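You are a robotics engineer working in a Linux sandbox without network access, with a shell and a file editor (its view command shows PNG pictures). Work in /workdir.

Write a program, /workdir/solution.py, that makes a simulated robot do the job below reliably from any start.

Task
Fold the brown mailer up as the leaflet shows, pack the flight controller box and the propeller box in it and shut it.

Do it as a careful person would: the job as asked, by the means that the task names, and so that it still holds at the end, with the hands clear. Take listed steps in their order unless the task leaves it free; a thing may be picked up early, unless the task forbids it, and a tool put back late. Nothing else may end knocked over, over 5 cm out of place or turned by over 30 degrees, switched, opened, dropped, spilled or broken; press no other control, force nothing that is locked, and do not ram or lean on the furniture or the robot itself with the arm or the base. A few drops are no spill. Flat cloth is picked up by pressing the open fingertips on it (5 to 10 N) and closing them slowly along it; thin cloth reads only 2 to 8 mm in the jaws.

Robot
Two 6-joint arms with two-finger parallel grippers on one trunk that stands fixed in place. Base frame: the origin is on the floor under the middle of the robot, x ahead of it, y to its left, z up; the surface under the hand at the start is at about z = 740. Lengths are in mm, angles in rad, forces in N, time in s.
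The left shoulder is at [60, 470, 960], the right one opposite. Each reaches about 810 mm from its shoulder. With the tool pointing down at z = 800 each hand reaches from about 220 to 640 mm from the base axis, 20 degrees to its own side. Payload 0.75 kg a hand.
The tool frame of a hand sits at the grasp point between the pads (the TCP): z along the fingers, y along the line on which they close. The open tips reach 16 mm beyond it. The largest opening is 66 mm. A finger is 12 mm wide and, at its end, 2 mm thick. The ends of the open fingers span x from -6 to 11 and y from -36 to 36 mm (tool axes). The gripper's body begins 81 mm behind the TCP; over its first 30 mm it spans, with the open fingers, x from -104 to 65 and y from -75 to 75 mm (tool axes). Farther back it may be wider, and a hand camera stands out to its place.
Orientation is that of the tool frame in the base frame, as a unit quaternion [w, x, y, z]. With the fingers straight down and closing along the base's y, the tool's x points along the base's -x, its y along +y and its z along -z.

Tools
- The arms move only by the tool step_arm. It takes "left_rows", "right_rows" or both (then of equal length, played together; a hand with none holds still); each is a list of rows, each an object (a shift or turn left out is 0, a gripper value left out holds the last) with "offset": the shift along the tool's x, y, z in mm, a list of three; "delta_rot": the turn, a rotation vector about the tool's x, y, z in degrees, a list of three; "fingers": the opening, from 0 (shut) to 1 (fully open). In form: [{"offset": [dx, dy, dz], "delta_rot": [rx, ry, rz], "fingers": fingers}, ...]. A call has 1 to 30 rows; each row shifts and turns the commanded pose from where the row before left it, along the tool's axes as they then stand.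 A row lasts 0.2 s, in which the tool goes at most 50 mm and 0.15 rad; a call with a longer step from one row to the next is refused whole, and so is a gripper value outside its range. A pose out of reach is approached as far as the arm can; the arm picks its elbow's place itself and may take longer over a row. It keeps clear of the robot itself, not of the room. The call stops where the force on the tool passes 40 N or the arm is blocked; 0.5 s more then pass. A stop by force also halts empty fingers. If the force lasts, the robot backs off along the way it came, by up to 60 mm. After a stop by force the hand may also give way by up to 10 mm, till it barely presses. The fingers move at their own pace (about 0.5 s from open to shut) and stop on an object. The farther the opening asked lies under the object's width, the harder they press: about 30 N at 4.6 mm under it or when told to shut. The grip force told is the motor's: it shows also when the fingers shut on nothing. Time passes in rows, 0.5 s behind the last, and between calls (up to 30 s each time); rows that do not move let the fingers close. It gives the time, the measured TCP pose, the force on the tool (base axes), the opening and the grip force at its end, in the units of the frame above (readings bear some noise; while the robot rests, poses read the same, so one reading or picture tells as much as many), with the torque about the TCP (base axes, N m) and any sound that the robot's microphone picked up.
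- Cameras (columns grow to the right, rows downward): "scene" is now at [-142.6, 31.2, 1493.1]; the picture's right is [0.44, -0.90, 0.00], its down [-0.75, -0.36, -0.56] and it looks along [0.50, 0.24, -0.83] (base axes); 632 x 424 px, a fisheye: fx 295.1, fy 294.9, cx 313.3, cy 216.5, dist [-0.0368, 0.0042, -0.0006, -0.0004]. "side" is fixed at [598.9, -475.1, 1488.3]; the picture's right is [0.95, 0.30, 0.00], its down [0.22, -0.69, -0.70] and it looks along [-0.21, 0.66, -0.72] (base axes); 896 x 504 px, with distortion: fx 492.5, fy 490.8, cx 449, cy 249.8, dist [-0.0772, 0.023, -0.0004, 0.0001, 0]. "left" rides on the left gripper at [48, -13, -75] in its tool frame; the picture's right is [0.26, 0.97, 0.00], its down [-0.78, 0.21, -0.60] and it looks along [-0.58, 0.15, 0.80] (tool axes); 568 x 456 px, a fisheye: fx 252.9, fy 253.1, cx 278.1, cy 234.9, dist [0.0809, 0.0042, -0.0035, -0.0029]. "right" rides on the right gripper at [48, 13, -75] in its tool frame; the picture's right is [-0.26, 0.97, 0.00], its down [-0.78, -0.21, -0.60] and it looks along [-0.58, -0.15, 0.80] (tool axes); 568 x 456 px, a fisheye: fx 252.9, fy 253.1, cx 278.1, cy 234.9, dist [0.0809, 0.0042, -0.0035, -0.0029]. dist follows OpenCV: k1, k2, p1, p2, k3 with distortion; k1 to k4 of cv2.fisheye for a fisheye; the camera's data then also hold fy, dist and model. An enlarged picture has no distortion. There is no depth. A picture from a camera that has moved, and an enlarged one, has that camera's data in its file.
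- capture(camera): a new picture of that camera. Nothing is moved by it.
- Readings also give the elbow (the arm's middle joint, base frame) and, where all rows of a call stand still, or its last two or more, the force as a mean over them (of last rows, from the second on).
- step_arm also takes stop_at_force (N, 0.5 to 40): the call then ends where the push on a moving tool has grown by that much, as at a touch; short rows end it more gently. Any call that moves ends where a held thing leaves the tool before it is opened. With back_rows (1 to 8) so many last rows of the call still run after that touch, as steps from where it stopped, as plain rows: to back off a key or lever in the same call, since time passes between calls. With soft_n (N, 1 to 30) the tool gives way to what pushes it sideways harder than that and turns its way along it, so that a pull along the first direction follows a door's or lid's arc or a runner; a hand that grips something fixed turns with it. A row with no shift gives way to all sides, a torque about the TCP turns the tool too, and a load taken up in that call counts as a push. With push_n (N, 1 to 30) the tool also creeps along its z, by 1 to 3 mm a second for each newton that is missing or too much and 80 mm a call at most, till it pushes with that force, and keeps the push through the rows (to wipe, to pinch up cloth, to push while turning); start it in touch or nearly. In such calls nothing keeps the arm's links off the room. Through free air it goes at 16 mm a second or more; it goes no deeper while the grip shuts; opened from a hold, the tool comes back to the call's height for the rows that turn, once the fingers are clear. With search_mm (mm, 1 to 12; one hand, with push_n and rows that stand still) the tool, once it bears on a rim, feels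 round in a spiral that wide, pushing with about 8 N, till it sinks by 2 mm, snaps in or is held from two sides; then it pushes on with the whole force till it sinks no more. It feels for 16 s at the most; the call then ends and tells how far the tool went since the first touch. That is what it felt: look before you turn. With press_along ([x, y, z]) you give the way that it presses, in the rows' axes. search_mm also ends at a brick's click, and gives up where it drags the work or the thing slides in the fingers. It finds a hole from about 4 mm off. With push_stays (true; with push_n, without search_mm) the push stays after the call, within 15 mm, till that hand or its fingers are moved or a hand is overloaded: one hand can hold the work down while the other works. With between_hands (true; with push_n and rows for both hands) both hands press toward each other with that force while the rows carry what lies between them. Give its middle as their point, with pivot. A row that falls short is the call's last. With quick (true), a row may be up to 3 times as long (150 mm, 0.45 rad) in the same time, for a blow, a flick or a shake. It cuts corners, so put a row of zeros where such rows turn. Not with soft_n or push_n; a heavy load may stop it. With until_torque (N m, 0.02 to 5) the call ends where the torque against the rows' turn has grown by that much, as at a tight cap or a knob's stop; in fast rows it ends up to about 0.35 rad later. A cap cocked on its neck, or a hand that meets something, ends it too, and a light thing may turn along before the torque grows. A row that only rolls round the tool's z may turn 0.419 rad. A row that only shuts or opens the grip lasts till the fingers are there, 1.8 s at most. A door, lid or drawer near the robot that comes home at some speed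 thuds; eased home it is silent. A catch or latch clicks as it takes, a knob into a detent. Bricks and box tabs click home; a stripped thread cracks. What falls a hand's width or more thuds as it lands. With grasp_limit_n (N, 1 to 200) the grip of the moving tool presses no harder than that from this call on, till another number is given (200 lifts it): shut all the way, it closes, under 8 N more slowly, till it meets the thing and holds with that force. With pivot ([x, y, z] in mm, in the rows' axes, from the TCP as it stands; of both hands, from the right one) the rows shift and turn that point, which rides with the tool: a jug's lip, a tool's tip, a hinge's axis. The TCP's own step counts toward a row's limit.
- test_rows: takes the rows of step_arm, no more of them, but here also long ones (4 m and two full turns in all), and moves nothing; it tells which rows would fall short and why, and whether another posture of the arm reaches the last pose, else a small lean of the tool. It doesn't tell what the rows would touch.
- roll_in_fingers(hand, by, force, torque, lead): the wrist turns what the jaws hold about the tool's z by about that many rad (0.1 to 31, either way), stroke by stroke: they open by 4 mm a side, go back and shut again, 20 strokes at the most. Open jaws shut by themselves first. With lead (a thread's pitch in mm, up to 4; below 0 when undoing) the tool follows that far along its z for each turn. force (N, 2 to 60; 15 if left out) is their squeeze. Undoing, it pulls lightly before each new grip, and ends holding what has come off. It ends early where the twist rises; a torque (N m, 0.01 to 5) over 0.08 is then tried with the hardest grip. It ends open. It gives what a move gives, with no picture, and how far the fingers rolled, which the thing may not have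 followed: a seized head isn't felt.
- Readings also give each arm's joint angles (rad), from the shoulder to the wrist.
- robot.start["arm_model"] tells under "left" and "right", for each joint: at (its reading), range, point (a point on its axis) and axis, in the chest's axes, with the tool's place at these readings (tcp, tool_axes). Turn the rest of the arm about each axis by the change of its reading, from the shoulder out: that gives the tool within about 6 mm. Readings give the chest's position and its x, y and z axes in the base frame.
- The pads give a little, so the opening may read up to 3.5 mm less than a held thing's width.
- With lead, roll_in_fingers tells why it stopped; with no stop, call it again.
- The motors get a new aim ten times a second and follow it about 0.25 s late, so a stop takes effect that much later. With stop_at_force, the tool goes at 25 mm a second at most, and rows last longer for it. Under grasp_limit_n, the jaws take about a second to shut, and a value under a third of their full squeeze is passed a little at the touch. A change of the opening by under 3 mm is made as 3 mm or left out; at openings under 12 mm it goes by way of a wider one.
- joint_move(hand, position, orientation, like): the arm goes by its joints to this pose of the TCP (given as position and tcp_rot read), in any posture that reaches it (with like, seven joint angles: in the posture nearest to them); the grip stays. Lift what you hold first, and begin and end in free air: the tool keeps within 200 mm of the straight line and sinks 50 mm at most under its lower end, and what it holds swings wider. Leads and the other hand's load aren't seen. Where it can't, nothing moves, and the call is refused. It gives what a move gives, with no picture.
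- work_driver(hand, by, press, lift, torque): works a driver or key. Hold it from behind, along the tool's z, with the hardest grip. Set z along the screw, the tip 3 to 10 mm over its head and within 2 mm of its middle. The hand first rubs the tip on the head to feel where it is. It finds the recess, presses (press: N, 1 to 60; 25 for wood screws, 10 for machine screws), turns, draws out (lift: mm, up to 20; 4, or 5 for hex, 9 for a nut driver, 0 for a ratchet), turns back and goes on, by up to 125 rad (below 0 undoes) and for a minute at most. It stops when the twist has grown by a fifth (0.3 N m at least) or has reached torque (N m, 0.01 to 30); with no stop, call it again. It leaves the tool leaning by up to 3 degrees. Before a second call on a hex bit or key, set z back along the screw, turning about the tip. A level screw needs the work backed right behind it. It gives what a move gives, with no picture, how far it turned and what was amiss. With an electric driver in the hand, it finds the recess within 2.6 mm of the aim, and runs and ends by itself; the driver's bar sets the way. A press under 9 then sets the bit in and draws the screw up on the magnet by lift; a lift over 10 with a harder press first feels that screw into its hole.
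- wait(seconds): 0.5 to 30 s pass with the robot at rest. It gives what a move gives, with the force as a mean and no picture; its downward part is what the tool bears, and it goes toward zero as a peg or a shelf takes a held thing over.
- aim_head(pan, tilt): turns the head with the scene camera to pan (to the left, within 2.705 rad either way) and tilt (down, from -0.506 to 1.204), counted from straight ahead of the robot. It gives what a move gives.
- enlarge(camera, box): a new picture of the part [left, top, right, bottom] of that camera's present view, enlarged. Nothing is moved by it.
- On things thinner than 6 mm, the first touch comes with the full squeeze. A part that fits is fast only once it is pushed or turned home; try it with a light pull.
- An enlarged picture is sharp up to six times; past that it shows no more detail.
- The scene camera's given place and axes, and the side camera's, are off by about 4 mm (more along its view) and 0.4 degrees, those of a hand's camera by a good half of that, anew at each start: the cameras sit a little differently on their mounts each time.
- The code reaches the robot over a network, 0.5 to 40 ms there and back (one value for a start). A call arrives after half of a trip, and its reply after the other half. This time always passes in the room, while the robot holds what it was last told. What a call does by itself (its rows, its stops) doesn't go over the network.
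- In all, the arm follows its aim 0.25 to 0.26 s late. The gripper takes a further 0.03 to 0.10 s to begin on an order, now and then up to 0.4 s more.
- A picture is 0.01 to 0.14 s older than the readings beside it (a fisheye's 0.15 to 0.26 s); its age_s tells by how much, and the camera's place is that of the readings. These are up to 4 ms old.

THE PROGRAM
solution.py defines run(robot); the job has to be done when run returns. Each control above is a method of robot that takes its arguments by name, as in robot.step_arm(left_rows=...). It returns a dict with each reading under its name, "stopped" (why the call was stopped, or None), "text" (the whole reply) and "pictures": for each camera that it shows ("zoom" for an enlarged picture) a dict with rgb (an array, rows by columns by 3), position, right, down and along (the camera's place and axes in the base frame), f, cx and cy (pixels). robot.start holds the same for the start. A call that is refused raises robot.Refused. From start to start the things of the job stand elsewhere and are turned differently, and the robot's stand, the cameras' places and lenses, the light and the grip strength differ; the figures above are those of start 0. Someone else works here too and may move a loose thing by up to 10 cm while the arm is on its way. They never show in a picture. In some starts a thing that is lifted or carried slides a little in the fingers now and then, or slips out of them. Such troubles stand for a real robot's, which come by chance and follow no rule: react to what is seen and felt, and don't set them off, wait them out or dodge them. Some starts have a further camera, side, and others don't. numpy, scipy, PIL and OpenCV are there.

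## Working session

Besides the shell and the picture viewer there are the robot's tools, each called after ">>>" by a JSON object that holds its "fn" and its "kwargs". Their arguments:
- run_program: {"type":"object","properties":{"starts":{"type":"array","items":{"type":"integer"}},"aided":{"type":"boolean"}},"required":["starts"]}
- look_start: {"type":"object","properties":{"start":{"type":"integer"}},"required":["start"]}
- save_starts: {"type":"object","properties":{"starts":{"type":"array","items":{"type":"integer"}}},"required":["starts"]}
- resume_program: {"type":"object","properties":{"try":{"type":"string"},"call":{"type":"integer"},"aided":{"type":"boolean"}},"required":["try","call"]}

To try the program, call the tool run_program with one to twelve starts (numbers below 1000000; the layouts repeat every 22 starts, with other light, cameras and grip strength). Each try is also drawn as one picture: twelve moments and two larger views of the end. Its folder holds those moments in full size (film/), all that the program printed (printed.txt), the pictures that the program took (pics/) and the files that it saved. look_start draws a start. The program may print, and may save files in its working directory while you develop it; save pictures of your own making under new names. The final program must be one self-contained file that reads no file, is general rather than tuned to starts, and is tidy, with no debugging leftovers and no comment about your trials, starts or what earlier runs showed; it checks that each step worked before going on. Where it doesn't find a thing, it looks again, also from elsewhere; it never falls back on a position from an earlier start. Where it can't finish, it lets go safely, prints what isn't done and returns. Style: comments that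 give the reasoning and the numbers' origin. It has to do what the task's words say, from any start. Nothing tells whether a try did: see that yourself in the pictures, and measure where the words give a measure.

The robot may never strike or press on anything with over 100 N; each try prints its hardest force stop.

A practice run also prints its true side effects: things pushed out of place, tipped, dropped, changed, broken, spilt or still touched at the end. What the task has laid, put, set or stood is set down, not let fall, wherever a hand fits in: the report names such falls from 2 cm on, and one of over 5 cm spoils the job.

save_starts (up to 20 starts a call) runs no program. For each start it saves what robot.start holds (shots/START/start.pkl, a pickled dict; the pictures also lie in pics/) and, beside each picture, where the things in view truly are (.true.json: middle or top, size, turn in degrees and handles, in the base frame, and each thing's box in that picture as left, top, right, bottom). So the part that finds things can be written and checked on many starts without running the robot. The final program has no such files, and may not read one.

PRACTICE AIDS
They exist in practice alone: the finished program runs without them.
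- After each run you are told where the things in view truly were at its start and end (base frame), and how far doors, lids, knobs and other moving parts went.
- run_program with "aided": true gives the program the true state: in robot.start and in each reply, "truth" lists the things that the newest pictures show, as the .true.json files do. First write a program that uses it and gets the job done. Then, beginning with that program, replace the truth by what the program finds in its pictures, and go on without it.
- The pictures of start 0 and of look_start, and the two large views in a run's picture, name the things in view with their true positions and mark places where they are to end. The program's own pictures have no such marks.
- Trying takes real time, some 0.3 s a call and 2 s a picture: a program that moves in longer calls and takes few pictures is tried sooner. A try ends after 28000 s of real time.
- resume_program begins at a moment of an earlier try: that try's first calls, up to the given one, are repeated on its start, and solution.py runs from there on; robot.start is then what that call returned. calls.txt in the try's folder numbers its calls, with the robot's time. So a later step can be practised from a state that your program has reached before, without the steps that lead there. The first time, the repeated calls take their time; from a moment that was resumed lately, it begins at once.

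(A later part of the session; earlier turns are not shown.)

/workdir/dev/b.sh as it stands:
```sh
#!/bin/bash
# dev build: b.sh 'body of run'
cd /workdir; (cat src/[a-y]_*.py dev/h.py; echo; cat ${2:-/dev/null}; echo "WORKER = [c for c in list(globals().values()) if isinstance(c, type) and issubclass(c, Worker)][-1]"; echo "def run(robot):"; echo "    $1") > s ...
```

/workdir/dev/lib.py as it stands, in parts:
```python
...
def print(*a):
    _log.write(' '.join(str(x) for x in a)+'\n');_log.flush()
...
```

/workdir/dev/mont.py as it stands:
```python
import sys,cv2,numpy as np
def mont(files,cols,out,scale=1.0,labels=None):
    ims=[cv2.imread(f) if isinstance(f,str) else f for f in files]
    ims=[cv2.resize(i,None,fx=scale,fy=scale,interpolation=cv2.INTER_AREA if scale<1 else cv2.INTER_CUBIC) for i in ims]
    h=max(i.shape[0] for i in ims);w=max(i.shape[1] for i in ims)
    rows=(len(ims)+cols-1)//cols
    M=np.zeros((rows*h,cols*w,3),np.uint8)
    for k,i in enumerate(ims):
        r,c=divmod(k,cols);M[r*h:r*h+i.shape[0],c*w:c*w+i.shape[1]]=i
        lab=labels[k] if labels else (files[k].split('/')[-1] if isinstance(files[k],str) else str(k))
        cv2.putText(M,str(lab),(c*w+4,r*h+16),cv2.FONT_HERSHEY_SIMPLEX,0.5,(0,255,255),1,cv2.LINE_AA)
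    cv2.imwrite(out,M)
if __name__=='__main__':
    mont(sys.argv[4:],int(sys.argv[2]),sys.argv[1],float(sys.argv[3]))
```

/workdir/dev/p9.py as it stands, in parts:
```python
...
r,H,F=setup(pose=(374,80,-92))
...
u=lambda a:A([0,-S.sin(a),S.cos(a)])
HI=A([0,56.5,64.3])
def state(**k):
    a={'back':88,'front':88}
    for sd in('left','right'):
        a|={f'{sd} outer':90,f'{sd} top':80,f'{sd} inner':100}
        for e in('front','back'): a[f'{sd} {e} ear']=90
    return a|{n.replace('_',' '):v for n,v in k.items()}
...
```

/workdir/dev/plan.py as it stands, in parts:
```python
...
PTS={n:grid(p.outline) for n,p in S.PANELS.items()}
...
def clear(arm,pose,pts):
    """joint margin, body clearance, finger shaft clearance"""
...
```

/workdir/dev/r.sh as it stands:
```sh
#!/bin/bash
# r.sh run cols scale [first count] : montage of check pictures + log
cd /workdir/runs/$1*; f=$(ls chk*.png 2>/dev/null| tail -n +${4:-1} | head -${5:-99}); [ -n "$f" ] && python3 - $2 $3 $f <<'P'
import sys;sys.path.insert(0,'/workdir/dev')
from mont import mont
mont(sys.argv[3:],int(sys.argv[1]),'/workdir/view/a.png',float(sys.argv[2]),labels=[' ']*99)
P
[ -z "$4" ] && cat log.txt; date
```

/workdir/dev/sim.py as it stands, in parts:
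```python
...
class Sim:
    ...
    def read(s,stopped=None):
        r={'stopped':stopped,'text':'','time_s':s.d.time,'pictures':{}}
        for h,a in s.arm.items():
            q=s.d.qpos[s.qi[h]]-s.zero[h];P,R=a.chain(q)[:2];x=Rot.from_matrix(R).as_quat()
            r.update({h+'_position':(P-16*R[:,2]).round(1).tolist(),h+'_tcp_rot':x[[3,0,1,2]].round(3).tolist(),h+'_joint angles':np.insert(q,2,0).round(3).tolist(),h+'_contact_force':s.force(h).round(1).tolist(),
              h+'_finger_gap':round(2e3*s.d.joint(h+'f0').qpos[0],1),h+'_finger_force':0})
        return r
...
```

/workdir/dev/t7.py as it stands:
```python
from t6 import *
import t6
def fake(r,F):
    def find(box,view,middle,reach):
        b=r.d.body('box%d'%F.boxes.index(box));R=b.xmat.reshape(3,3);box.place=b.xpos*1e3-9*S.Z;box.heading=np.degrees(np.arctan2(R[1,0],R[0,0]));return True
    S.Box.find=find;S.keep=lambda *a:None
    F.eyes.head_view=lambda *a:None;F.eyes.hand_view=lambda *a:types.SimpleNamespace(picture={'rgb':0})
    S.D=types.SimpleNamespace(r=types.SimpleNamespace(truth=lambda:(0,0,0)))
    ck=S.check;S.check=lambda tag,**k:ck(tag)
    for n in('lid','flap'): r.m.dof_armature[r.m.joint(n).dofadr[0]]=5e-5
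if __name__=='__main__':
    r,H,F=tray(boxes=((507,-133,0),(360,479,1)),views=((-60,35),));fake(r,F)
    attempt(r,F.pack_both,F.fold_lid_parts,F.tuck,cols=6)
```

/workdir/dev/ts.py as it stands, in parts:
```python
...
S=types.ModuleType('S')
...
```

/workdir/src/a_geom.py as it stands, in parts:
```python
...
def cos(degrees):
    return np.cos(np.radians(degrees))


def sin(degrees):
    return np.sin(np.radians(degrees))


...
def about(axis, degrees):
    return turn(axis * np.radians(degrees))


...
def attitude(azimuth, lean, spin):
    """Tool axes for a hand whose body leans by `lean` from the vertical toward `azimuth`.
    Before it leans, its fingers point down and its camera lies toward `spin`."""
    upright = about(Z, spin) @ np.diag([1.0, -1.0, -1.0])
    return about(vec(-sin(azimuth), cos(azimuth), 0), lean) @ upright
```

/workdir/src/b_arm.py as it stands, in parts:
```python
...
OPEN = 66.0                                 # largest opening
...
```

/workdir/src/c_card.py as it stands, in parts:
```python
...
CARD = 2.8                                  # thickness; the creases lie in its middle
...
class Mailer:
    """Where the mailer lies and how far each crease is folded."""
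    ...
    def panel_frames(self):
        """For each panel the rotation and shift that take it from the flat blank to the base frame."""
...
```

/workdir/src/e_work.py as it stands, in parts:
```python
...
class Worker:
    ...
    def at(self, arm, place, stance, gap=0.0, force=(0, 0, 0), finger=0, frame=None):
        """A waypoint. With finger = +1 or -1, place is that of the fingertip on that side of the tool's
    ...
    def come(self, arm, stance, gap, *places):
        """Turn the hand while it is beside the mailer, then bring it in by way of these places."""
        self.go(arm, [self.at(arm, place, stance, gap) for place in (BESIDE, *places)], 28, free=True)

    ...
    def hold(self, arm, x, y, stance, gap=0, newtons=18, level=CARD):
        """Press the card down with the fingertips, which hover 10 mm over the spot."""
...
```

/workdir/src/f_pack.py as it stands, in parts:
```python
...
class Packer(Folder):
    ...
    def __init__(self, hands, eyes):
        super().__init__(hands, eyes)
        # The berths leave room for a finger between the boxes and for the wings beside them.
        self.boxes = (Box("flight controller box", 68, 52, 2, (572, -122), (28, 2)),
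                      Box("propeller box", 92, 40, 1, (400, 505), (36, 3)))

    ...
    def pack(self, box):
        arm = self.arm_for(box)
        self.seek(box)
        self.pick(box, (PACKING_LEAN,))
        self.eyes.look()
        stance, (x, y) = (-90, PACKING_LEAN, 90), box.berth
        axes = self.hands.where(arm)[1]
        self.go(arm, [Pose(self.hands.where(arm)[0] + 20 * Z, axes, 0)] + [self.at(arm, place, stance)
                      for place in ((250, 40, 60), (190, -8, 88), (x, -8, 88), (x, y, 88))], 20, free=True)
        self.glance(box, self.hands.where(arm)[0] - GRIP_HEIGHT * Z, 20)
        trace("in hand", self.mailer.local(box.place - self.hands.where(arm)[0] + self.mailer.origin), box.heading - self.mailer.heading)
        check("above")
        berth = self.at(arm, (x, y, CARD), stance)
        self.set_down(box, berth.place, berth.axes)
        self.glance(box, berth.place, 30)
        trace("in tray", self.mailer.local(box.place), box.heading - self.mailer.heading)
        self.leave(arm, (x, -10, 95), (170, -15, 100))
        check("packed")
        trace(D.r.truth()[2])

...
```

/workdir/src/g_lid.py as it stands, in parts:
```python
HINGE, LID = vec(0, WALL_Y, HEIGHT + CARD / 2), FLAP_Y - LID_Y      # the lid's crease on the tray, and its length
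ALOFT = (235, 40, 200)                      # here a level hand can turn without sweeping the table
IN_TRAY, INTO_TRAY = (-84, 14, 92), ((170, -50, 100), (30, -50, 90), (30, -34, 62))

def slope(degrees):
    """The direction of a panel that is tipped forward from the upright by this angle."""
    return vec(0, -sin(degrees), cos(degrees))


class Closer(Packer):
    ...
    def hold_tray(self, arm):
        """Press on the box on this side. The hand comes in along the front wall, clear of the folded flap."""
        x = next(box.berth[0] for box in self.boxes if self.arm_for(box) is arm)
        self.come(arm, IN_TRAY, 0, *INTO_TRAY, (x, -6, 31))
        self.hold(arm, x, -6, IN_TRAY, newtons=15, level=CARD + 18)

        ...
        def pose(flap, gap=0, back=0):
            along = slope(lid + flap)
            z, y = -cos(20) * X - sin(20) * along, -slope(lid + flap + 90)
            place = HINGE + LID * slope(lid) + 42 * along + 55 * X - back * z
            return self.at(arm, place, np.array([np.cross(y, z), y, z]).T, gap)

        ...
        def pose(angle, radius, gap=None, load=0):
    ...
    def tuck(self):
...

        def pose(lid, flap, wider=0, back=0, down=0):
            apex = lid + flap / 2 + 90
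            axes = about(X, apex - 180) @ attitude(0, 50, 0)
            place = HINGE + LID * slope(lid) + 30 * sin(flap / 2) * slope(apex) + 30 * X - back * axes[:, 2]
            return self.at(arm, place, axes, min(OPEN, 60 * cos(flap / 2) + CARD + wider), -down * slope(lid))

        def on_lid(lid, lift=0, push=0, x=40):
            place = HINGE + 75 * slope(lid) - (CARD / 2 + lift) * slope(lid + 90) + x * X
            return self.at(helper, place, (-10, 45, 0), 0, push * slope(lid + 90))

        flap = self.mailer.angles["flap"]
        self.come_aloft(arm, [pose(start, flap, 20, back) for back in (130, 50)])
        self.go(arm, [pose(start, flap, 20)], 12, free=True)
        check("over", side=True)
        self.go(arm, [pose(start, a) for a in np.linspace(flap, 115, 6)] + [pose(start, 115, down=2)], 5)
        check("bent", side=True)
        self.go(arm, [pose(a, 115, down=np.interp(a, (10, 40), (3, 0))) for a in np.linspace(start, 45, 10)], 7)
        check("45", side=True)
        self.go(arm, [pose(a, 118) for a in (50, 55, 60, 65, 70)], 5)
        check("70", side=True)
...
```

```bash
cd /workdir/dev; cat ts.py t6.py; cat > p14.py <<'E'
from p9 import *
def wedge(arm,lid,flap,lean,x=30,tw=0,depth=30):
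    apex=lid+flap/2+90
    axes=S.about(X,apex-180)@S.attitude(0,lean,0)
    place=HI+109.6*u(lid)+depth*S.sin(flap/2)*u(apex)+x*X
    return F.at(arm,place,axes,2*depth*S.cos(flap/2)+2.8)
for lean in(0,20,30,40,50,60,65,70):
  print('lean',lean)
  for arm in (L,R):
    out=''
    for th,ph in((-12,67),(-12,115),(10,115),(30,115),(45,115),(55,118),(70,118)):
        M=S.Mailer(374,80,-92,state(lid=th,flap=ph,left_wing=95,right_wing=95));fr=M.panel_frames();c=np.vstack([PTS[n]@fr[n][0].T+fr[n][1] for n in PTS])
        jm,b,f,q=clear(arm,wedge(arm,th,ph,lean),c);out+=f' |{th} jm{jm:.2f} b{b:.0f} '+(f'{np.round(q[3:],1)}' if q is not None else '')
    print('  ',arm.name[0],out)
E
python3 p14.py
```

```text
"""helpers for stand-in runs"""
import types,time,sys,glob;sys.path.insert(0,'/workdir/dev')
import numpy as np;np.set_printoptions(precision=1,suppress=True)
S=types.ModuleType('S')
for fn in sorted(glob.glob('/workdir/src/[a-y]_*.py')): exec(compile(open(fn).read(),fn,'exec'),S.__dict__)
from sim import Sim
S.ab=lambda n:''.join(w[0] for w in n.split()).upper() if ' ' in n else n
class Eyes:
    def __init__(s,r): s.r=r;s.look()
    def look(s,*a,**k): s.mailer=s.r.mailer();return s.mailer
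    look_at_blank=look
def setup(views=((-60,35),),quiet=False,**kw):
    r=Sim(S,**kw);H=S.Hands(r);F=[c for c in S.__dict__.values() if isinstance(c,type) and issubclass(c,S.Worker)][-1](H,Eyes(r))
    def check(tag):
        r.report(tag)
        for v in views: r.view=v;r.snap(tag)
    S.check=check;S.trace=(lambda *a:None) if quiet else (lambda *a:print('   ',*a))
    return r,H,F
def attempt(r,*steps,cols=4):
    t=time.time()
    try:
        for s in steps: s()
    except Exception as e:
        import traceback;traceback.print_exc(limit=-3);S.check('ERR')
    r.save(cols=cols);print('real',round(time.time()-t,1),'calls',r.ncall)
from ts import *
import mujoco
a={'back':88,'front':88,'lid':-18,'left wing':18}
for sd in('left','right'):
    a|={f'{sd} outer':90,f'{sd} top':90,f'{sd} inner':90}
    for e in('front','back'): a[f'{sd} {e} ear']=90
def tray(pose=(374,80,-92),a=a,**k):
    r,H,F=setup(pose=pose,angles=a,**k)
    for n in a:
        if n in('lid','flap') or 'wing' in n: continue
        j=r.m.joint(n);r.m.jnt_range[j.id]=np.radians([a[n]-.2,a[n]+.2]);r.d.qpos[j.qposadr[0]]=np.radians(a[n]);r.rest[S.CREASES.index(n)]=a[n]
        if 'ear' in n: g=r.m.geom('c '+n).id;r.m.geom_contype[g]=r.m.geom_conaffinity[g]=0
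    F.go_away(*F.arms);F.eyes.look()
    rep=r.report
    def report(tag):
        M=r.mailer();print(f'[{tag}] t{r.d.time:.0f} M({M.origin[0]:.0f},{M.origin[1]:.0f},{M.heading:.0f}) tilt{M.tilt:.0f}',' '.join(f'{S.ab(n)}={M.angles[n]:.0f}' for n in('lid','flap','left wing','right wing')),
          '| hits',', '.join(f'{a}~{b.replace("c ","")} {v:.1f}' for (a,b),v in r.hits.items() if v>.02),'| NEAR',', '.join(f'{a}~{b.replace("c ","")} {v:.0f}' for (a,b),v in r.near.items()));r.hits={};r.near={}
    r.report=report
    return r,H,F
if __name__=='__main__':
    r,H,F=tray()
    attempt(r,F.fold_lid_parts,F.tuck,cols=5)
lean 0
   l  |-12 jm-1.00 b-50  |-12 jm-1.00 b-50  |10 jm0.39 b57 [ 0.2  1.8 -0.9] |30 jm0.91 b58 [ 0.   1.3 -0.8] |45 jm0.83 b58 [-0.2  1.  -0.5] |55 jm0.66 b58 [-0.5  0.8 -0.2] |70 jm0.61 b28 [-1.   0.7  0.4]
   r  |-12 jm-1.00 b-50  |-12 jm-1.00 b-50  |10 jm-1.00 b-50  |30 jm-1.00 b-50  |45 jm0.37 b58 [-0.2  1.4 -0.4] |55 jm0.61 b58 [-0.4  1.2 -0.2] |70 jm0.79 b26 [-0.7  1.1  0.1]
lean 20
   l  |-12 jm-1.00 b-50  |-12 jm0.09 b40 [ 0.7  2.  -0.8] |10 jm0.74 b41 [ 0.5  1.4 -1.1] |30 jm0.81 b42 [ 0.4  0.9 -1.1] |45 jm0.43 b42 [ 0.2  0.6 -0.9] |55 jm0.17 b42 [-0.3  0.3 -0.5] |70 jm0.22 b20 [-1.8  0.3  1. ]
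   r  |-12 jm-1.00 b-50  |-12 jm-1.00 b-50  |10 jm-1.00 b-50  |30 jm0.67 b42 [ 0.3  1.1 -0.7] |45 jm0.69 b42 [-0.   0.8 -0.5] |55 jm0.52 b42 [-0.4  0.6 -0.2] |70 jm0.47 b20 [-1.   0.6  0.4]
lean 30
   l  |-12 jm-1.00 b-50  |-12 jm0.38 b34 [ 0.8  1.8 -0.9] |10 jm0.88 b35 [ 0.7  1.3 -1.2] |30 jm0.70 b36 [ 0.6  0.8 -1.3] |45 jm0.31 b36 [ 0.6  0.4 -1.4] |55 jm0.00 b36 [ 0.8  0.1 -1.7] |70 jm0.21 b23 [-2.7  0.3  1.8]
   r  |-12 jm-1.00 b-50  |-12 jm-1.00 b-50  |10 jm0.40 b35 [ 0.6  1.4 -0.7] |30 jm0.76 b36 [ 0.4  0.9 -0.8] |45 jm0.43 b36 [ 0.2  0.6 -0.7] |55 jm0.24 b36 [-0.3  0.4 -0.3] |70 jm0.24 b13 [-1.4  0.4  0.7]
lean 40
   l  |-12 jm0.24 b36 [ 1.2  1.9 -0.7] |-12 jm0.55 b33 [ 0.9  1.6 -1. ] |10 jm0.97 b33 [ 0.9  1.2 -1.3] |30 jm0.65 b34 [ 0.9  0.8 -1.6] |45 jm0.33 b34 [ 1.2  0.5 -2.1] |55 jm0.18 b34 [ 1.9  0.3 -2.8] |70 jm0.03 b34 [3.  0.5 2.3]
   r  |-12 jm-1.00 b-50  |-12 jm-1.00 b-50  |10 jm0.72 b33 [ 0.8  1.1 -0.9] |30 jm0.57 b34 [ 0.7  0.7 -1.1] |45 jm0.23 b34 [ 0.6  0.4 -1.1] |55 jm-0.02 b34 [ 0.2  0.1 -0.8] |70 jm0.15 b26 [-2.3  0.3  1.5]
lean 50
   l  |-12 jm0.42 b36 [ 1.2  1.8 -0.8] |-12 jm0.68 b31 [ 1.1  1.5 -1.2] |10 jm1.02 b32 [ 1.1  1.1 -1.5] |30 jm0.69 b32 [ 1.2  0.8 -2. ] |45 jm0.48 b33 [ 1.6  0.6 -2.5] |55 jm-0.05 b33 [ 2.1  0.6 -3.1] |70 jm0.35 b33 [2.7 0.7 2.5]
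   r  |-12 jm-1.00 b-50  |-12 jm0.45 b31 [ 1.1  1.3 -0.8] |10 jm0.85 b32 [ 1.1  1.  -1.2] |30 jm0.48 b32 [ 1.1  0.6 -1.5] |45 jm0.20 b33 [ 1.5  0.3 -2. ] |55 jm0.08 b33 [ 2.3  0.2 -2.9] |70 jm-0.06 b33 [-3.1  0.4  2.3]
lean 60
   l  |-12 jm0.56 b34 [ 1.3  1.6 -0.9] |-12 jm0.77 b30 [ 1.2  1.4 -1.3] |10 jm1.02 b31 [ 1.3  1.1 -1.7] |30 jm0.77 b31 [ 1.5  0.9 -2.2] |45 jm0.27 b31 [ 1.8  0.8 -2.7] |55 jm-0.09 b31 [2.1 0.8 3.1] |70 jm0.43 b30 [2.4 0.9 2.6]
   r  |-12 jm0.39 b34 [ 1.4  1.4 -0.7] |-12 jm0.75 b30 [ 1.3  1.2 -1. ] |10 jm0.77 b31 [ 1.4  0.9 -1.5] |30 jm0.51 b31 [ 1.6  0.6 -2. ] |45 jm0.37 b31 [ 2.   0.5 -2.6] |55 jm-0.10 b31 [ 2.4  0.5 -3.1] |70 jm0.13 b30 [2.9 0.6 2.6]
lean 65
   l  |-12 jm0.62 b33 [ 1.4  1.6 -1. ] |-12 jm0.80 b30 [ 1.3  1.4 -1.4] |10 jm1.01 b31 [ 1.4  1.2 -1.9] |30 jm0.66 b31 [ 1.6  1.  -2.4] |45 jm0.19 b31 [ 1.9  0.9 -2.8] |55 jm-0.05 b31 [2.1 0.9 3.1] |70 jm0.42 b29 [2.3 1.1 2.6]
   r  |-12 jm0.59 b33 [ 1.5  1.3 -0.8] |-12 jm0.86 b30 [ 1.4  1.1 -1.1] |10 jm0.76 b31 [ 1.5  0.9 -1.6] |30 jm0.56 b31 [ 1.8  0.7 -2.2] |45 jm0.31 b31 [ 2.1  0.6 -2.7] |55 jm-0.11 b31 [2.4 0.6 3.1] |70 jm0.25 b29 [2.8 0.7 2.6]
lean 70
   l  |-12 jm0.67 b33 [ 1.5  1.5 -1.1] |-12 jm0.81 b31 [ 1.4  1.4 -1.5] |10 jm0.99 b31 [ 1.5  1.2 -2. ] |30 jm0.56 b31 [ 1.7  1.1 -2.5] |45 jm0.12 b32 [ 1.9  1.  -2.9] |55 jm-0.02 b32 [2.1 1.1 3. ] |70 jm0.41 b29 [2.3 1.1 2.6]
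   r  |-12 jm0.75 b33 [ 1.6  1.2 -0.9] |-12 jm0.95 b31 [ 1.6  1.1 -1.3] |10 jm0.78 b31 [ 1.7  0.9 -1.8] |30 jm0.64 b31 [ 1.9  0.8 -2.3] |45 jm0.22 b32 [ 2.2  0.7 -2.8] |55 jm-0.09 b32 [2.4 0.7 3.1] |70 jm0.34 b29 [2.7 0.8 2.7]
```

```bash
cd /workdir; ls runs | tail -8; cat runs/046*/log.txt | cut -c1-260 | tail -40; dev/r.sh 046 6 0.55 >/dev/null; ls runs/046*/ | head -60
```

```text
041_start22
041_start29
041_start7
042_start7
043_start7
044_start7
045_start7
046_start7
hold [28.8 -1.4  3.5]
look 0.62 [367.8  81.3] -94.96 front=87 back=91 lid=-19 LFE=91 LBE=90 LO=89 LT=78 LI=100 LW=17 RFE=94 RBE=94 RO=89 RT=81 RI=105
[pinched] M[369.0, 76.0, 741.0] y-95.0 t0 front=89 LI=99 LO=90 LFE=90 back=89 LBE=90 LT=81 RI=99 RFE=90 lid=-18  | l [29 -2 3] e[ 0 -0 -0] F[-1 1 20] g0 | r [ 55 107 207] e[-0 1 -0] F[ 5 -4 1] g2
[135] M[370.0, 76.0, 741.0] y-95.0 t0 front=89 LI=99 LO=90 LFE=90 back=89 flap=132 LBE=90 LT=81 lid=-16 RT=80 RI=99  | l [29 -2 3] e[ 1 0 -0] F[-2 -0 20] g0 | r [ 55 55 151] e[0 1 1] F[ 5 -3 3] g2
[flap] M[370.0, 76.0, 741.0] y-95.0 t0 front=89 LI=99 LO=90 LFE=90 back=89 LBE=90 LT=81 RI=99 RFE=90 RO=90 RBE=90 RT=80  | l [30 -2 3] e[ 1 -0 -0] F[-1 1 21] g0 | r [194 19 228] e[0 0 0] F[-3 2 -2] g36
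look 0.67 [367.7  81.8] -94.77 front=87 back=92 lid=-21 flap=68 LFE=91 LBE=90 LO=89 LT=78 LI=100 LW=19 RFE=94 RBE=94 RO=89 RT=80 RI=106
[w50] M[370.0, 76.0, 741.0] y-95.0 t0 RW=50 front=90 LI=99 LO=90 LFE=90 back=91 LBE=90 LT=81 RT=80 RBE=90 RO=90 RI=99  | l [29 -1 3] e[ 1 -0 -0] F[-1 1 20] g0 | r [107 57 120] e[-2 -2 2] F[-0 4 -3] g46
[w140] M[370.0, 77.0, 741.0] y-94.0 t0 RW=30 front=90 LI=99 LO=90 LFE=90 back=91 LBE=90 LT=81 lid=-4 RT=80 RBE=90 flap=68  | l [30 -1 3] e[ 2 0 -0] F[-0 0 23] g0 | r [ 67 84 123] e[ 9 14 -0] F[ 7 -2 1] g29
[w172] M[370.0, 77.0, 741.0] y-94.0 t0 RW=30 front=90 LI=99 LO=90 LFE=90 back=91 lid=-9 LBE=90 LT=81 flap=68 RT=80 RBE=90  | l [30 -1 3] e[ 2 0 -0] F[-0 1 21] g0 | r [ 53 80 122] e[ 4 9 -1] F[ 4 -3 2] g0
[wing] M[368.0, 76.0, 741.0] y-96.0 t0 front=90 LI=99 LO=90 LFE=90 back=91 LBE=90 LT=81 RI=99 RFE=90 lid=-3 RO=90 RBE=90  | l [29 -2 4] e[ 1 -1 -0] F[-1 0 22] g0 | r [215 68 118] e[0 0 0] F[-2 5 -2] g51
look 0.74 [366.6  82.2] -96.1 front=88 back=92 lid=-4 flap=64 LFE=91 LBE=90 LO=89 LT=76 LI=100 LW=19 RFE=94 RBE=94 RO=89 RT=79 RI=107 RW=32
hold [28.5  0.3  1.6]
[w50] M[368.0, 76.0, 741.0] y-96.0 t0 LW=53 RI=99 front=90 RO=90 back=91 RFE=90 RBE=90 RT=80 LT=81 LBE=90 LO=90 LI=99  | l [107 42 117] e[-2 -2 1] F[ 1 5 -3] g46 | r [29 0 1] e[ 0 -0 -0] F[-2 1 21] g1
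[w140] M[368.0, 76.0, 741.0] y-96.0 t0 LW=124 RI=99 front=90 RO=90 RFE=90 back=90 RBE=90 RT=80 lid=-10 LT=81 flap=67 LBE=90  | l [ 63 55 127] e[5 3 2] F[ 3 -4 1] g32 | r [29 0 1] e[ 0 -0 -0] F[-3 1 21] g1
[w172] M[368.0, 76.0, 741.0] y-96.0 t0 LW=158 RI=99 front=90 RO=90 RFE=90 back=90 lid=-5 RBE=90 RT=80 flap=67 LT=81 LBE=90  | l [ 52 59 127] e[3 5 3] F[ 2 -3 2] g14 | r [29 0 1] e[ 0 -0 -0] F[-3 2 20] g1
[wing] M[368.0, 76.0, 741.0] y-96.0 t0 RI=99 front=90 RO=90 RFE=90 back=90 RBE=90 RT=80 LI=99 LFE=90 LO=90 lid=-8 LBE=90  | l [214 52 121] e[0 0 0] F[-0 -4 2] g50 | r [29 0 1] e[ 0 0 -0] F[-2 1 20] g1
look 0.74 [366.5  82.3] -96.05 front=88 back=92 lid=-10 flap=65 LFE=91 LBE=90 LO=90 LT=73 LI=100 LW=96 RFE=94 RBE=94 RO=89 RT=78 RI=108 RW=31
== stage fold_lid_parts call 265 t585 real 148
hold [ 87.  -25.2  67.1]
[62] M[361.0, 79.0, 742.0] y-92.0 t0 RT=90 RFE=90 LW=94 RW=-22 RO=90 RI=89 LT=81 lid=53 RBE=90 flap=67 LI=99 LO=90  | l [ 49 -12 116] e[4 7 7] F[-0 3 4] g0 | r [ 89 -26 65] e[ 2 -1 -2] F[-3 1 12] g0
[over] M[360.0, 79.0, 742.0] y-91.0 t0 RT=93 RFE=90 RO=90 RI=87 flap=67 RW=-4 RBE=90 lid=29 front=90 LW=94 back=91 LT=81  | l [ 12 10 178] e[0 0 0] F[ 5 -6 -1] g66 | r [ 89 -26 65] e[ 2 -1 -2] F[-1 0 13] g0
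[48] M[360.0, 79.0, 741.0] y-91.0 t0 flap=78 RT=93 RFE=90 RO=90 RI=86 lid=44 RW=-6 RBE=90 LW=94 front=90 LT=81 LI=99  | l [ 8 -32 120] e[-2 -3 3] F[-3 4 0] g66 | r [ 89 -26 65] e[ 2 -1 -2] F[-2 -1 13] g0
[bent] M[360.0, 79.0, 741.0] y-91.0 t0 flap=120 RT=93 lid=43 RFE=90 RO=90 RI=86 RW=-5 RBE=90 LW=94 LT=81 front=90 back=91  | l [ 7 -19 112] e[-3 -4 1] F[-4 4 0] g42 | r [ 89 -26 65] e[ 2 -1 -2] F[-2 1 14] g0
  STOP call 281 stopped in row 3 (left hand): the held thing left the tool; the commanded pose is now the measured one
[72] M[360.0, 78.0, 741.0] y-91.0 t0 flap=130 RT=94 lid=63 RFE=90 RW=-35 RO=90 RI=85 front=90 RBE=90 LW=94 LT=81 LI=99  | l [ 5 -26 86] e[-5 1 8] F[ 0 -2 6] g37 | r [ 89 -26 65] e[ 2 -1 -2] F[-3 2 9] g0
[opened] M[360.0, 78.0, 741.0] y-91.0 t0 flap=101 RT=94 lid=36 RFE=90 RO=90 RI=85 RW=-4 RBE=90 LW=94 front=90 LT=81 back=91  | l [ 6 -20 107] e[-4 24 25] F[ 3 5 11] g66 | r [ 89 -26 65] e[ 2 -1 -2] F[-2 2 10] g0
[shut] M[360.0, 78.0, 741.0] y-91.0 t0 flap=101 RT=95 lid=30 RFE=90 RO=90 RI=85 RW=-4 RBE=90 LW=94 LT=81 front=90 back=91  | l [ 6 -15 114] e[-4 42 50] F[12 -2 35] g66 | r [ 90 -26 65] e[ 3 -1 -2] F[-3 2 9] g0
[off] M[333.0, 96.0, 752.0] y-87.0 t5 flap=105 RT=95 lid=20 RFE=90 RO=90 RI=84 RBE=90 RW=-4 LW=94 LT=81 front=90 back=91  | l [ 14 -40 136] e[0 0 0] F[ -4  9 -10] g66 | r [ 81 -51 67] e[ -6 -25 -0] F[-2 -5 13] g0
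[end] M[367.0, -77.0, 788.0] y-90.0 t8 RT=95 RFE=90 RO=90 RI=85 RBE=90 RW=-4 front=90 lid=25 flap=79 back=90  | l [228 -7 127] e[ 0 -1 -0] F[-1 4 -1] g66 | r [233  0 125] e[0 0 0] F[-3 3 -3] g1
== stage tuck call 294 t648 real 241
calls.txt
chk000.png
chk001.png
chk002.png
chk003.png
chk004.png
chk005.png
chk006.png
chk007.png
chk008.png
chk009.png
chk010.png
chk011.png
chk012.png
chk013.png
chk014.png
chk015.png
chk016.png
chk017.png
chk018.png
chk019.png
film
film.png
log.txt
obs0227.pkl
obs0229.pkl
obs0233.pkl
obs0237.pkl
obs0239.pkl
obs0241.pkl
obs0244.pkl
obs0255.pkl
obs0257.pkl
obs0259.pkl
obs0262.pkl
obs0272.pkl
obs0276.pkl
obs0278.pkl
obs0280.pkl
obs0284.pkl
obs0286.pkl
obs0288.pkl
obs0291.pkl
obs0294.pkl
pics
printed.txt
solution.py
st_fold_lid_parts.pkl
st_tuck.pkl
```

```bash
cd /workdir; dev/r.sh 046 3 1.0 14 6; ls runs/046*/film
```

```text
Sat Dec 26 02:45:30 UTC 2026
00_351s.png
01_370s.png
02_394s.png
03_418s.png
04_446s.png
05_470s.png
06_495s.png
07_526s.png
08_554s.png
09_585s.png
10_619s.png
11_648s.png
```

View /workdir/view/a.png

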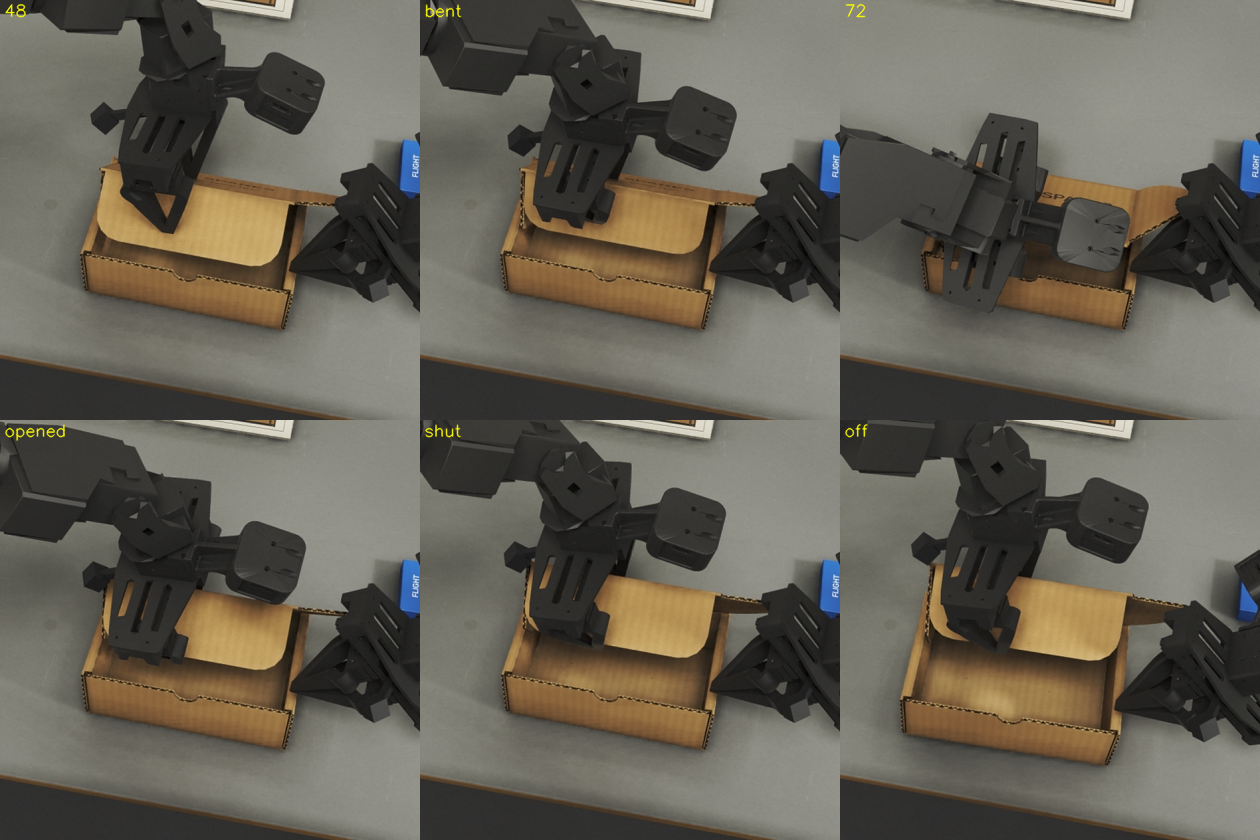

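```bash
cd /workdir; python3 - <<'E'
import re
p='src/g_lid.py';s=open(p).read()
s=s.replace('''            axes = about(X, apex - 180) @ attitude(0, 50, 0)
            place = HINGE + LID * slope(lid) + 30 * sin(flap / 2) * slope(apex) + 30 * X - back * axes[:, 2]
            return self.at(arm, place, axes, min(OPEN, 60 * cos(flap / 2) + CARD + wider), -down * slope(lid))
''','''            axes = about(X, apex - 180) @ attitude(0, np.interp(lid, (-10, 55), (45, 3)), 0)
            place = HINGE + LID * slope(lid) + 33 * sin(flap / 2) * slope(apex) + 25 * X - back * axes[:, 2]
            return self.at(arm, place, axes, min(OPEN, 66 * cos(flap / 2) + CARD + wider), -down * slope(lid))
''')
s=s.replace("self.come(arm, IN_TRAY, 0, *INTO_TRAY, (x, -6, 31))\n        self.hold(arm, x, -6, IN_TRAY","self.come(arm, IN_TRAY, 0, *INTO_TRAY, (x, -8, 31))\n        self.hold(arm, x, -8, IN_TRAY")
s=s.replace("IN_TRAY, INTO_TRAY = (-84, 14, 92), ((170, -50, 100), (30, -50, 90), (30, -34, 62))","IN_TRAY, INTO_TRAY = (-84, 19, 92), ((170, -50, 100), (30, -50, 90), (30, -34, 66))")
open(p,'w').write(s)
p='src/f_pack.py';s=open(p).read()
s=s.replace("(400, 505), (36, 3))","(400, 505), (33, 3))")
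s=s.replace("((250, 40, 60), (190, -8, 88), (x, -8, 88), (x, y, 88))","((270, 20, 70), (200, -10, 88), (x, -8, 88), (x, y, 88))")
open(p,'w').write(s)
E
cd dev; timeout 500 python3 t7.py
```

```text
   [click left ]
   [click right ]
    pick [-0.   0.1  6. ]
    gap 51.9
    in hand [-0.   0.1 -5.8] 89.96586429546805
[above] t22 M(374,80,-92) tilt0 lid=-18 flap=-0 LW=18 RW=-0 | hits right rail~right wing 0.5, right f~box0 15.1 | NEAR right rail~right wing -0
    down [-0.4 -0.5  5.9] 51.9
    in tray [27.5  2.4  2.8] 89.87412954057034
[packed] t32 M(374,80,-92) tilt0 lid=-18 flap=-0 LW=18 RW=-0 | hits right f~box0 8.1 | NEAR 
    0
    pick [ 0.  -0.5  6. ]
    gap 40.0
    in hand [ 0.   0.1 -5.8] 270.04071109816874
[above] t51 M(374,80,-92) tilt0 lid=-18 flap=-0 LW=18 RW=-0 | hits left f~box1 15.0 | NEAR 
    down [-0.4  0.5  5.8] 39.9
    in tray [-33.5   2.8   2.8] 270.0618551383563
[packed] t60 M(374,80,-92) tilt0 lid=-18 flap=-0 LW=18 RW=-0 | hits left f~box1 14.7 | NEAR 
    0
    hold [35.3 -9.6 22.7]
[pinched] t81 M(374,80,-92) tilt0 lid=-17 flap=-1 LW=18 RW=-0 | hits left f~box1 16.9, right f~flap 24.5 | NEAR 
[135] t87 M(374,80,-92) tilt0 lid=-15 flap=132 LW=18 RW=-0 | hits right f~flap 30.2, left f~box1 10.3 | NEAR 
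[flap] t102 M(374,80,-92) tilt0 lid=-18 flap=79 LW=18 RW=-0 | hits right f~flap 28.5, left f~box1 10.6 | NEAR 
[w50] t111 M(374,80,-92) tilt0 lid=-2 flap=79 LW=18 RW=44 | hits left f~box1 10.7, right f~right wing 3.5 | NEAR 
[w140] t113 M(374,80,-92) tilt0 lid=-16 flap=79 LW=18 RW=137 | hits right f~right wing 3.2, left f~box1 10.7 | NEAR 
[w172] t115 M(374,80,-92) tilt0 lid=-18 flap=79 LW=18 RW=172 | hits right f~right wing 31.1, left f~box1 10.8, right f~lid 30.6 | NEAR 
[wing] t121 M(374,80,-92) tilt0 lid=-8 flap=79 LW=18 RW=98 | hits right f~lid 28.8, right f~right wing 30.9, left f~box1 10.8 | NEAR 
    hold [29.6 -9.6 22.7]
[w50] t146 M(374,80,-92) tilt0 lid=-1 flap=79 LW=53 RW=98 | hits left f~box1 10.8, right f~box0 13.9, left f~left wing 2.6 | NEAR 
[w140] t149 M(374,80,-92) tilt0 lid=-11 flap=79 LW=126 RW=98 | hits right f~box0 10.9, left f~left wing 3.4, left f~lid 3.4 | NEAR 
[w172] t151 M(374,80,-92) tilt0 lid=-8 flap=79 LW=172 RW=98 | hits left f~left wing 57.9, right f~box0 10.7, left f~lid 52.7 | NEAR 
[wing] t157 M(374,80,-92) tilt0 lid=-8 flap=79 LW=98 RW=98 | hits left f~lid 29.6, left f~left wing 31.0, right f~box0 10.5 | NEAR 
[ERR] t162 M(374,80,-92) tilt0 lid=-8 flap=79 LW=98 RW=98 | hits right f~box0 10.3 | NEAR 
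real 7.1 calls 65Traceback (most recent call last):
  File "/workdir/src/b_arm.py", line 172, in <genexpr>
    count = max(self.rows_needed(arm, goal, step) for arm, goal in goals.items())
                ~~~~~~~~~~~~~~~~^^^^^^^^^^^^^^^^^
  File "/workdir/src/b_arm.py", line 205, in rows_needed
    way = [arm.q] + arm.way_to(goal, np.arange(1, 9) / 8)
                    ~~~~~~~~~~^^^^^^^^^^^^^^^^^^^^^^^^^^^
  File "/workdir/src/b_arm.py", line 142, in way_to
    raise Trouble(f"the {self.name} hand cannot reach {np.round(pose.place)}")
S.Trouble: the left hand cannot reach [516. 192. 947.]
```

```bash
cd /workdir; python3 - <<'E'
p='src/g_lid.py';s=open(p).read()
s=s.replace("def pose(lid, flap, wider=0, back=0, down=0):","def pose(lid, flap, wider=0, back=0, down=0, x=25):")
s=s.replace("* slope(apex) + 25 * X - back","* slope(apex) + x * X - back")
s=s.replace("[pose(start, flap, 20, back) for back in (130, 50)])","[pose(start, flap, 20, 35, x=x) for x in (130, 25)])")
open(p,'w').write(s)
E
cd dev; timeout 500 python3 t7.py | tail -12
```

```text
[w172] t151 M(374,80,-92) tilt0 lid=-8 flap=79 LW=172 RW=98 | hits left f~left wing 57.9, right f~box0 10.7, left f~lid 52.7 | NEAR 
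[wing] t157 M(374,80,-92) tilt0 lid=-8 flap=79 LW=98 RW=98 | hits left f~lid 29.6, left f~left wing 31.0, right f~box0 10.5 | NEAR 
[over] t167 M(374,80,-92) tilt0 lid=-6 flap=79 LW=98 RW=98 | hits right f~box0 10.3, left f~lid 0.3 | NEAR 
[bent] t169 M(374,80,-92) tilt0 lid=-1 flap=122 LW=97 RW=97 | hits left f~lid 0.9, left f~flap 3.5 | NEAR 
[45] t173 M(374,80,-92) tilt0 lid=52 flap=108 LW=98 RW=98 | hits left f~flap 4.0 | NEAR 
[70] t176 M(374,80,-92) tilt0 lid=75 flap=106 LW=98 RW=98 | hits left f~lid 0.2, left f~flap 2.6 | NEAR 
[helper] t185 M(374,80,-92) tilt0 lid=77 flap=102 LW=98 RW=98 | hits left f~flap 3.7, left f~lid 2.3, left d405~right rail 4.5, right f~lid 2.8 | NEAR left d405~right rail -0, right rail~left d405 -0
[opened] t189 M(374,80,-92) tilt0 lid=78 flap=95 LW=98 RW=98 | hits right f~lid 3.2, left f~front 10.2, left f~flap 4.2 | NEAR left d405~right rail 0, right rail~left d405 0
[shut] t191 M(374,80,-92) tilt0 lid=95 flap=84 LW=98 RW=98 | hits right f~lid 8.2 | NEAR 
[off] t203 M(374,80,-92) tilt0 lid=70 flap=98 LW=98 RW=98 | hits right f~lid 6.4 | NEAR 
[end] t218 M(374,80,-92) tilt0 lid=69 flap=98 LW=98 RW=98 | hits  | NEAR 
real 10.0 calls 80
```

View /workdir/view/s.png

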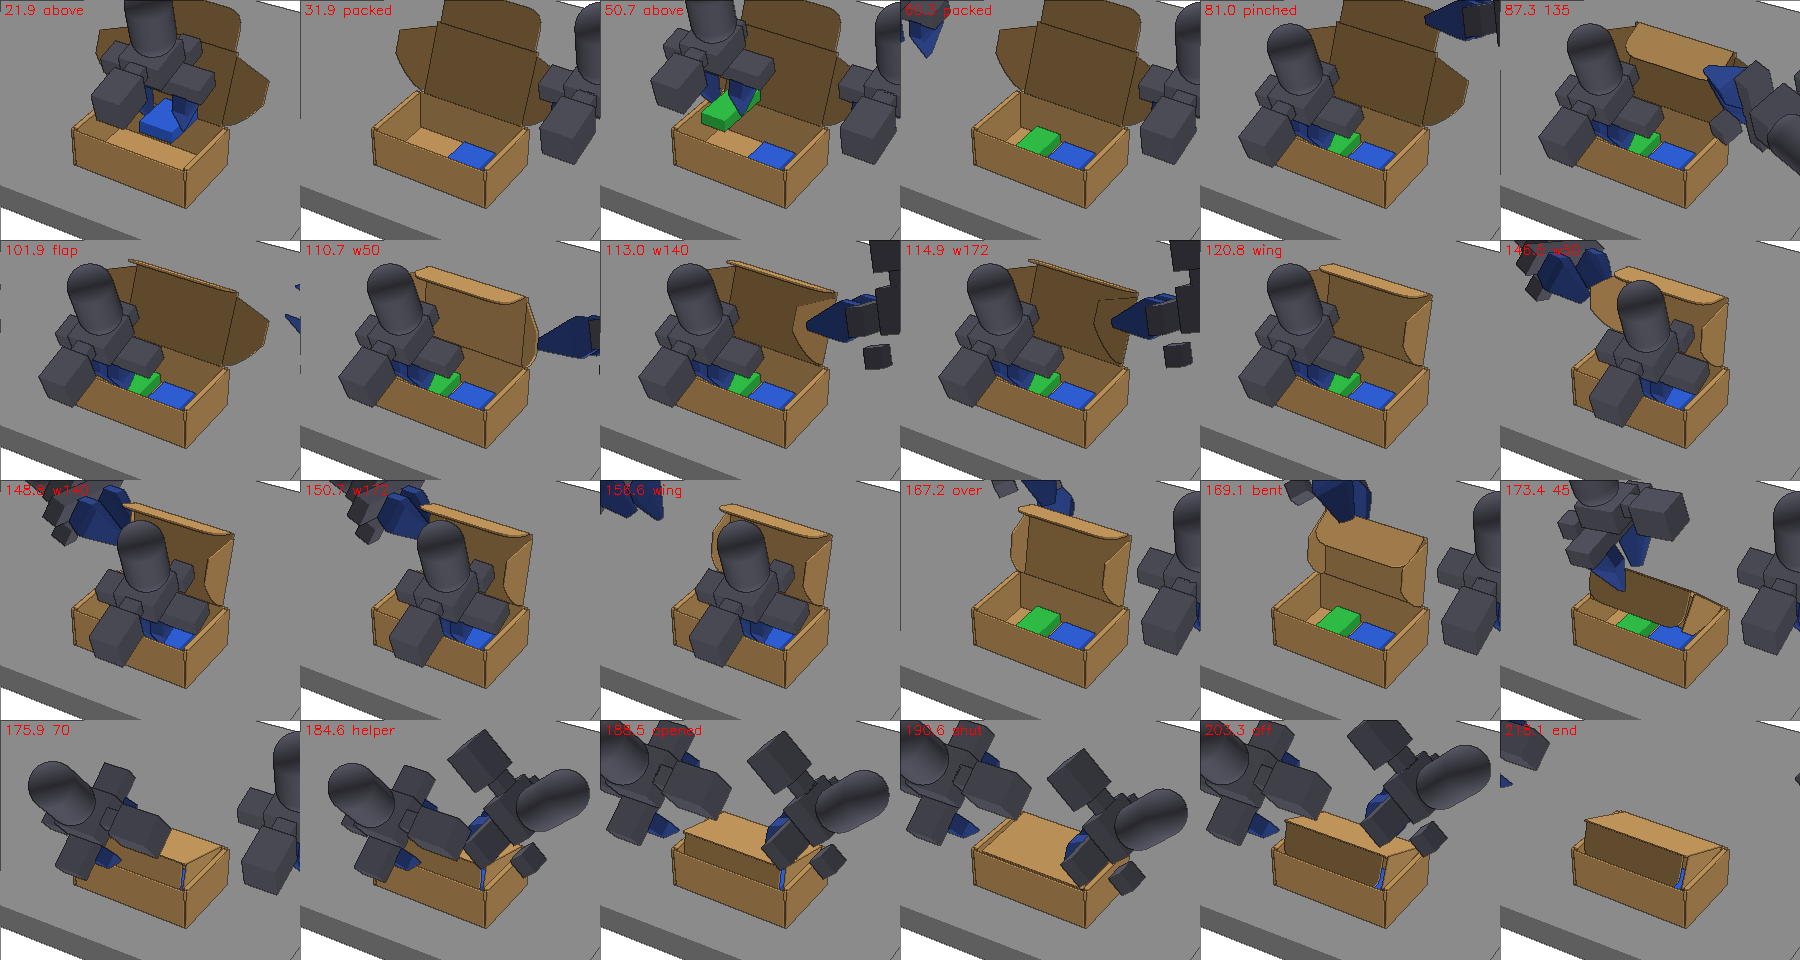

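```bash
cd /workdir; python3 - <<'E'
p='src/g_lid.py';s=open(p).read()
s=s.replace("down=0, x=25):","down=0, x=30):").replace("for x in (130, 25)","for x in (130, 30)")
s=s.replace("push=0, x=40):","push=0, x=55):").replace("(-10, 45, 0)","(12, 50, 0)")
open(p,'w').write(s)
E
cd dev; timeout 500 python3 t7.py | tail -8; cd ..; dev/b.sh "Dev(robot,1800,'/workdir/runs/045_start7/st_roll_right.pkl').do('pack_both','fold_lid_parts','tuck')"
```

```text
[45] t173 M(374,80,-92) tilt0 lid=52 flap=108 LW=98 RW=98 | hits left f~flap 4.0 | NEAR 
[70] t176 M(374,80,-92) tilt0 lid=75 flap=107 LW=98 RW=98 | hits left f~flap 2.6 | NEAR 
[helper] t184 M(374,80,-92) tilt0 lid=77 flap=103 LW=98 RW=98 | hits left f~flap 3.9, left f~lid 1.5, right f~lid 2.9 | NEAR 
[opened] t188 M(374,80,-92) tilt0 lid=78 flap=95 LW=98 RW=98 | hits right f~lid 4.3, left f~flap 4.3, left f~front 10.2 | NEAR 
[shut] t190 M(374,80,-92) tilt0 lid=95 flap=84 LW=98 RW=98 | hits right f~lid 6.3 | NEAR 
[off] t203 M(374,80,-92) tilt0 lid=70 flap=98 LW=98 RW=98 | hits right f~lid 6.2 | NEAR 
[end] t218 M(374,80,-92) tilt0 lid=70 flap=98 LW=98 RW=98 | hits  | NEAR 
real 9.9 calls 80
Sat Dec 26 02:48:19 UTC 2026
```

>>> {"fn": "resume_program", "kwargs": {"try": "045_start7", "call": 218, "aided": true}}

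```text
start 7: the program ran to its end; ended at 719 s after 127 calls; force stops 0; side effects: none; picture: runs/047_start7/film.png
truly, at the start (base frame, mm): brown mailer middle [339.0, 153.0, 741.0], turned -92.0 degrees; flight controller box middle [507.0, -133.0, 749.0], turned 0.0 degrees; brown mailer inside top [343.0, 153.0, 743.0], turned -92.0 degrees; propeller box middle [360.0, 479.0, 749.0], turned 1.0 degrees; brown mailer right wall top middle [333.0, -7.0, 741.0], turned to 0.0 degrees (shut 90.0, open 0.0); brown mailer right inner wall middle [331.0, -41.0, 741.0], turned to 0.0 degrees (shut 90.0, open 0.0); brown mailer right outer wall middle [334.0, 28.0, 741.0], turned to -0.0 degrees (shut 90.0, open 0.0); brown mailer left inner wall middle [347.0, 347.0, 741.0], turned to 0.0 degrees (shut 90.0, open 0.0); brown mailer right back ear middle [421.0, 35.0, 741.0], turned to 0.0 degrees (shut 90.0, open 0.0); brown mailer left wall top middle [346.0, 313.0, 741.0], turned to 0.0 degrees (shut 90.0, open 0.0); brown mailer right front ear middle [248.0, 42.0, 741.0], turned to -0.0 degrees (shut 90.0, open 0.0); brown mailer left outer wall middle [344.0, 278.0, 741.0], turned to -0.0 degrees (shut 90.0, open 0.0); brown mailer left back ear middle [431.0, 264.0, 741.0], turned to 0.0 degrees (shut 90.0, open 0.0); brown mailer right lid wing middle [510.0, 41.0, 741.0], turned to 0.0 degrees (shut 90.0, open 0.0); brown mailer left front ear middle [257.0, 272.0, 741.0], turned to -0.0 degrees (shut 90.0, open 0.0); brown mailer back wall middle [427.0, 150.0, 741.0], turned to -0.0 degrees (shut 90.0, open 0.0)
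truly, at the end (base frame, mm): brown mailer middle [369.0, 75.0, 741.0], turned -96.0 degrees; flight controller box middle [366.0, 45.0, 752.0], turned -7.0 degrees; brown mailer inside top [373.0, 75.0, 743.0], turned -96.0 degrees; propeller box middle [370.0, 112.0, 752.0], turned 173.0 degrees; small white pack middle [378.0, -243.0, 749.0], turned -86.0 degrees; small blue pack middle [298.0, -243.0, 749.0], turned -88.0 degrees; brown mailer left wall top middle [378.0, 165.0, 805.0], turned to 80.6 degrees (shut 90.0, open 0.0); brown mailer right wall top middle [359.0, -15.0, 805.0], turned to 80.7 degrees (shut 90.0, open 0.0); small blue pack middle [378.0, -295.0, 749.0], turned -92.0 degrees; brown mailer left outer wall middle [379.0, 168.0, 773.0], turned to 89.6 degrees (shut 90.0, open 0.0); brown mailer left inner wall middle [378.0, 161.0, 775.0], turned to 98.6 degrees (shut 90.0, open 0.0); small red pack middle [298.0, -295.0, 749.0], turned -87.0 degrees; brown mailer right outer wall middle [358.0, -18.0, 773.0], turned to 89.6 degrees (shut 90.0, open 0.0); brown mailer left lid wing middle [378.0, 155.0, 779.0], turned to 94.8 degrees (shut 90.0, open 0.0); brown mailer left back ear middle [409.0, 161.0, 771.0], turned to 89.5 degrees (shut 90.0, open 0.0); brown mailer right back ear middle [389.0, -18.0, 771.0], turned to 89.5 degrees (shut 90.0, open 0.0)
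truly, parts that move: brown mailer right wall top turns from 90 (shut) to 0 (open) degrees: 0 at the start, 0 to 80.7 on the way, 80.7 at the end; brown mailer right inner wall turns from 90 (shut) to 0 (open) degrees: 0 at the start, 0 to 98.9 on the way, 98.6 at the end; brown mailer right outer wall turns from 90 (shut) to 0 (open) degrees: -0 at the start, -0 to 89.6 on the way, 89.6 at the end; brown mailer left inner wall turns from 90 (shut) to 0 (open) degrees: 0 at the start, 0 to 98.6 on the way, 98.6 at the end; brown mailer right back ear turns from 90 (shut) to 0 (open) degrees: 0 at the start, 0 to 89.5 on the way, 89.5 at the end; brown mailer left wall top turns from 90 (shut) to 0 (open) degrees: 0 at the start, 0 to 80.7 on the way, 80.6 at the end; brown mailer right front ear turns from 90 (shut) to 0 (open) degrees: -0 at the start, -0 to 89.5 on the way, 89.5 at the end; brown mailer left outer wall turns from 90 (shut) to 0 (open) degrees: -0 at the start, -0 to 89.6 on the way, 89.6 at the end
```

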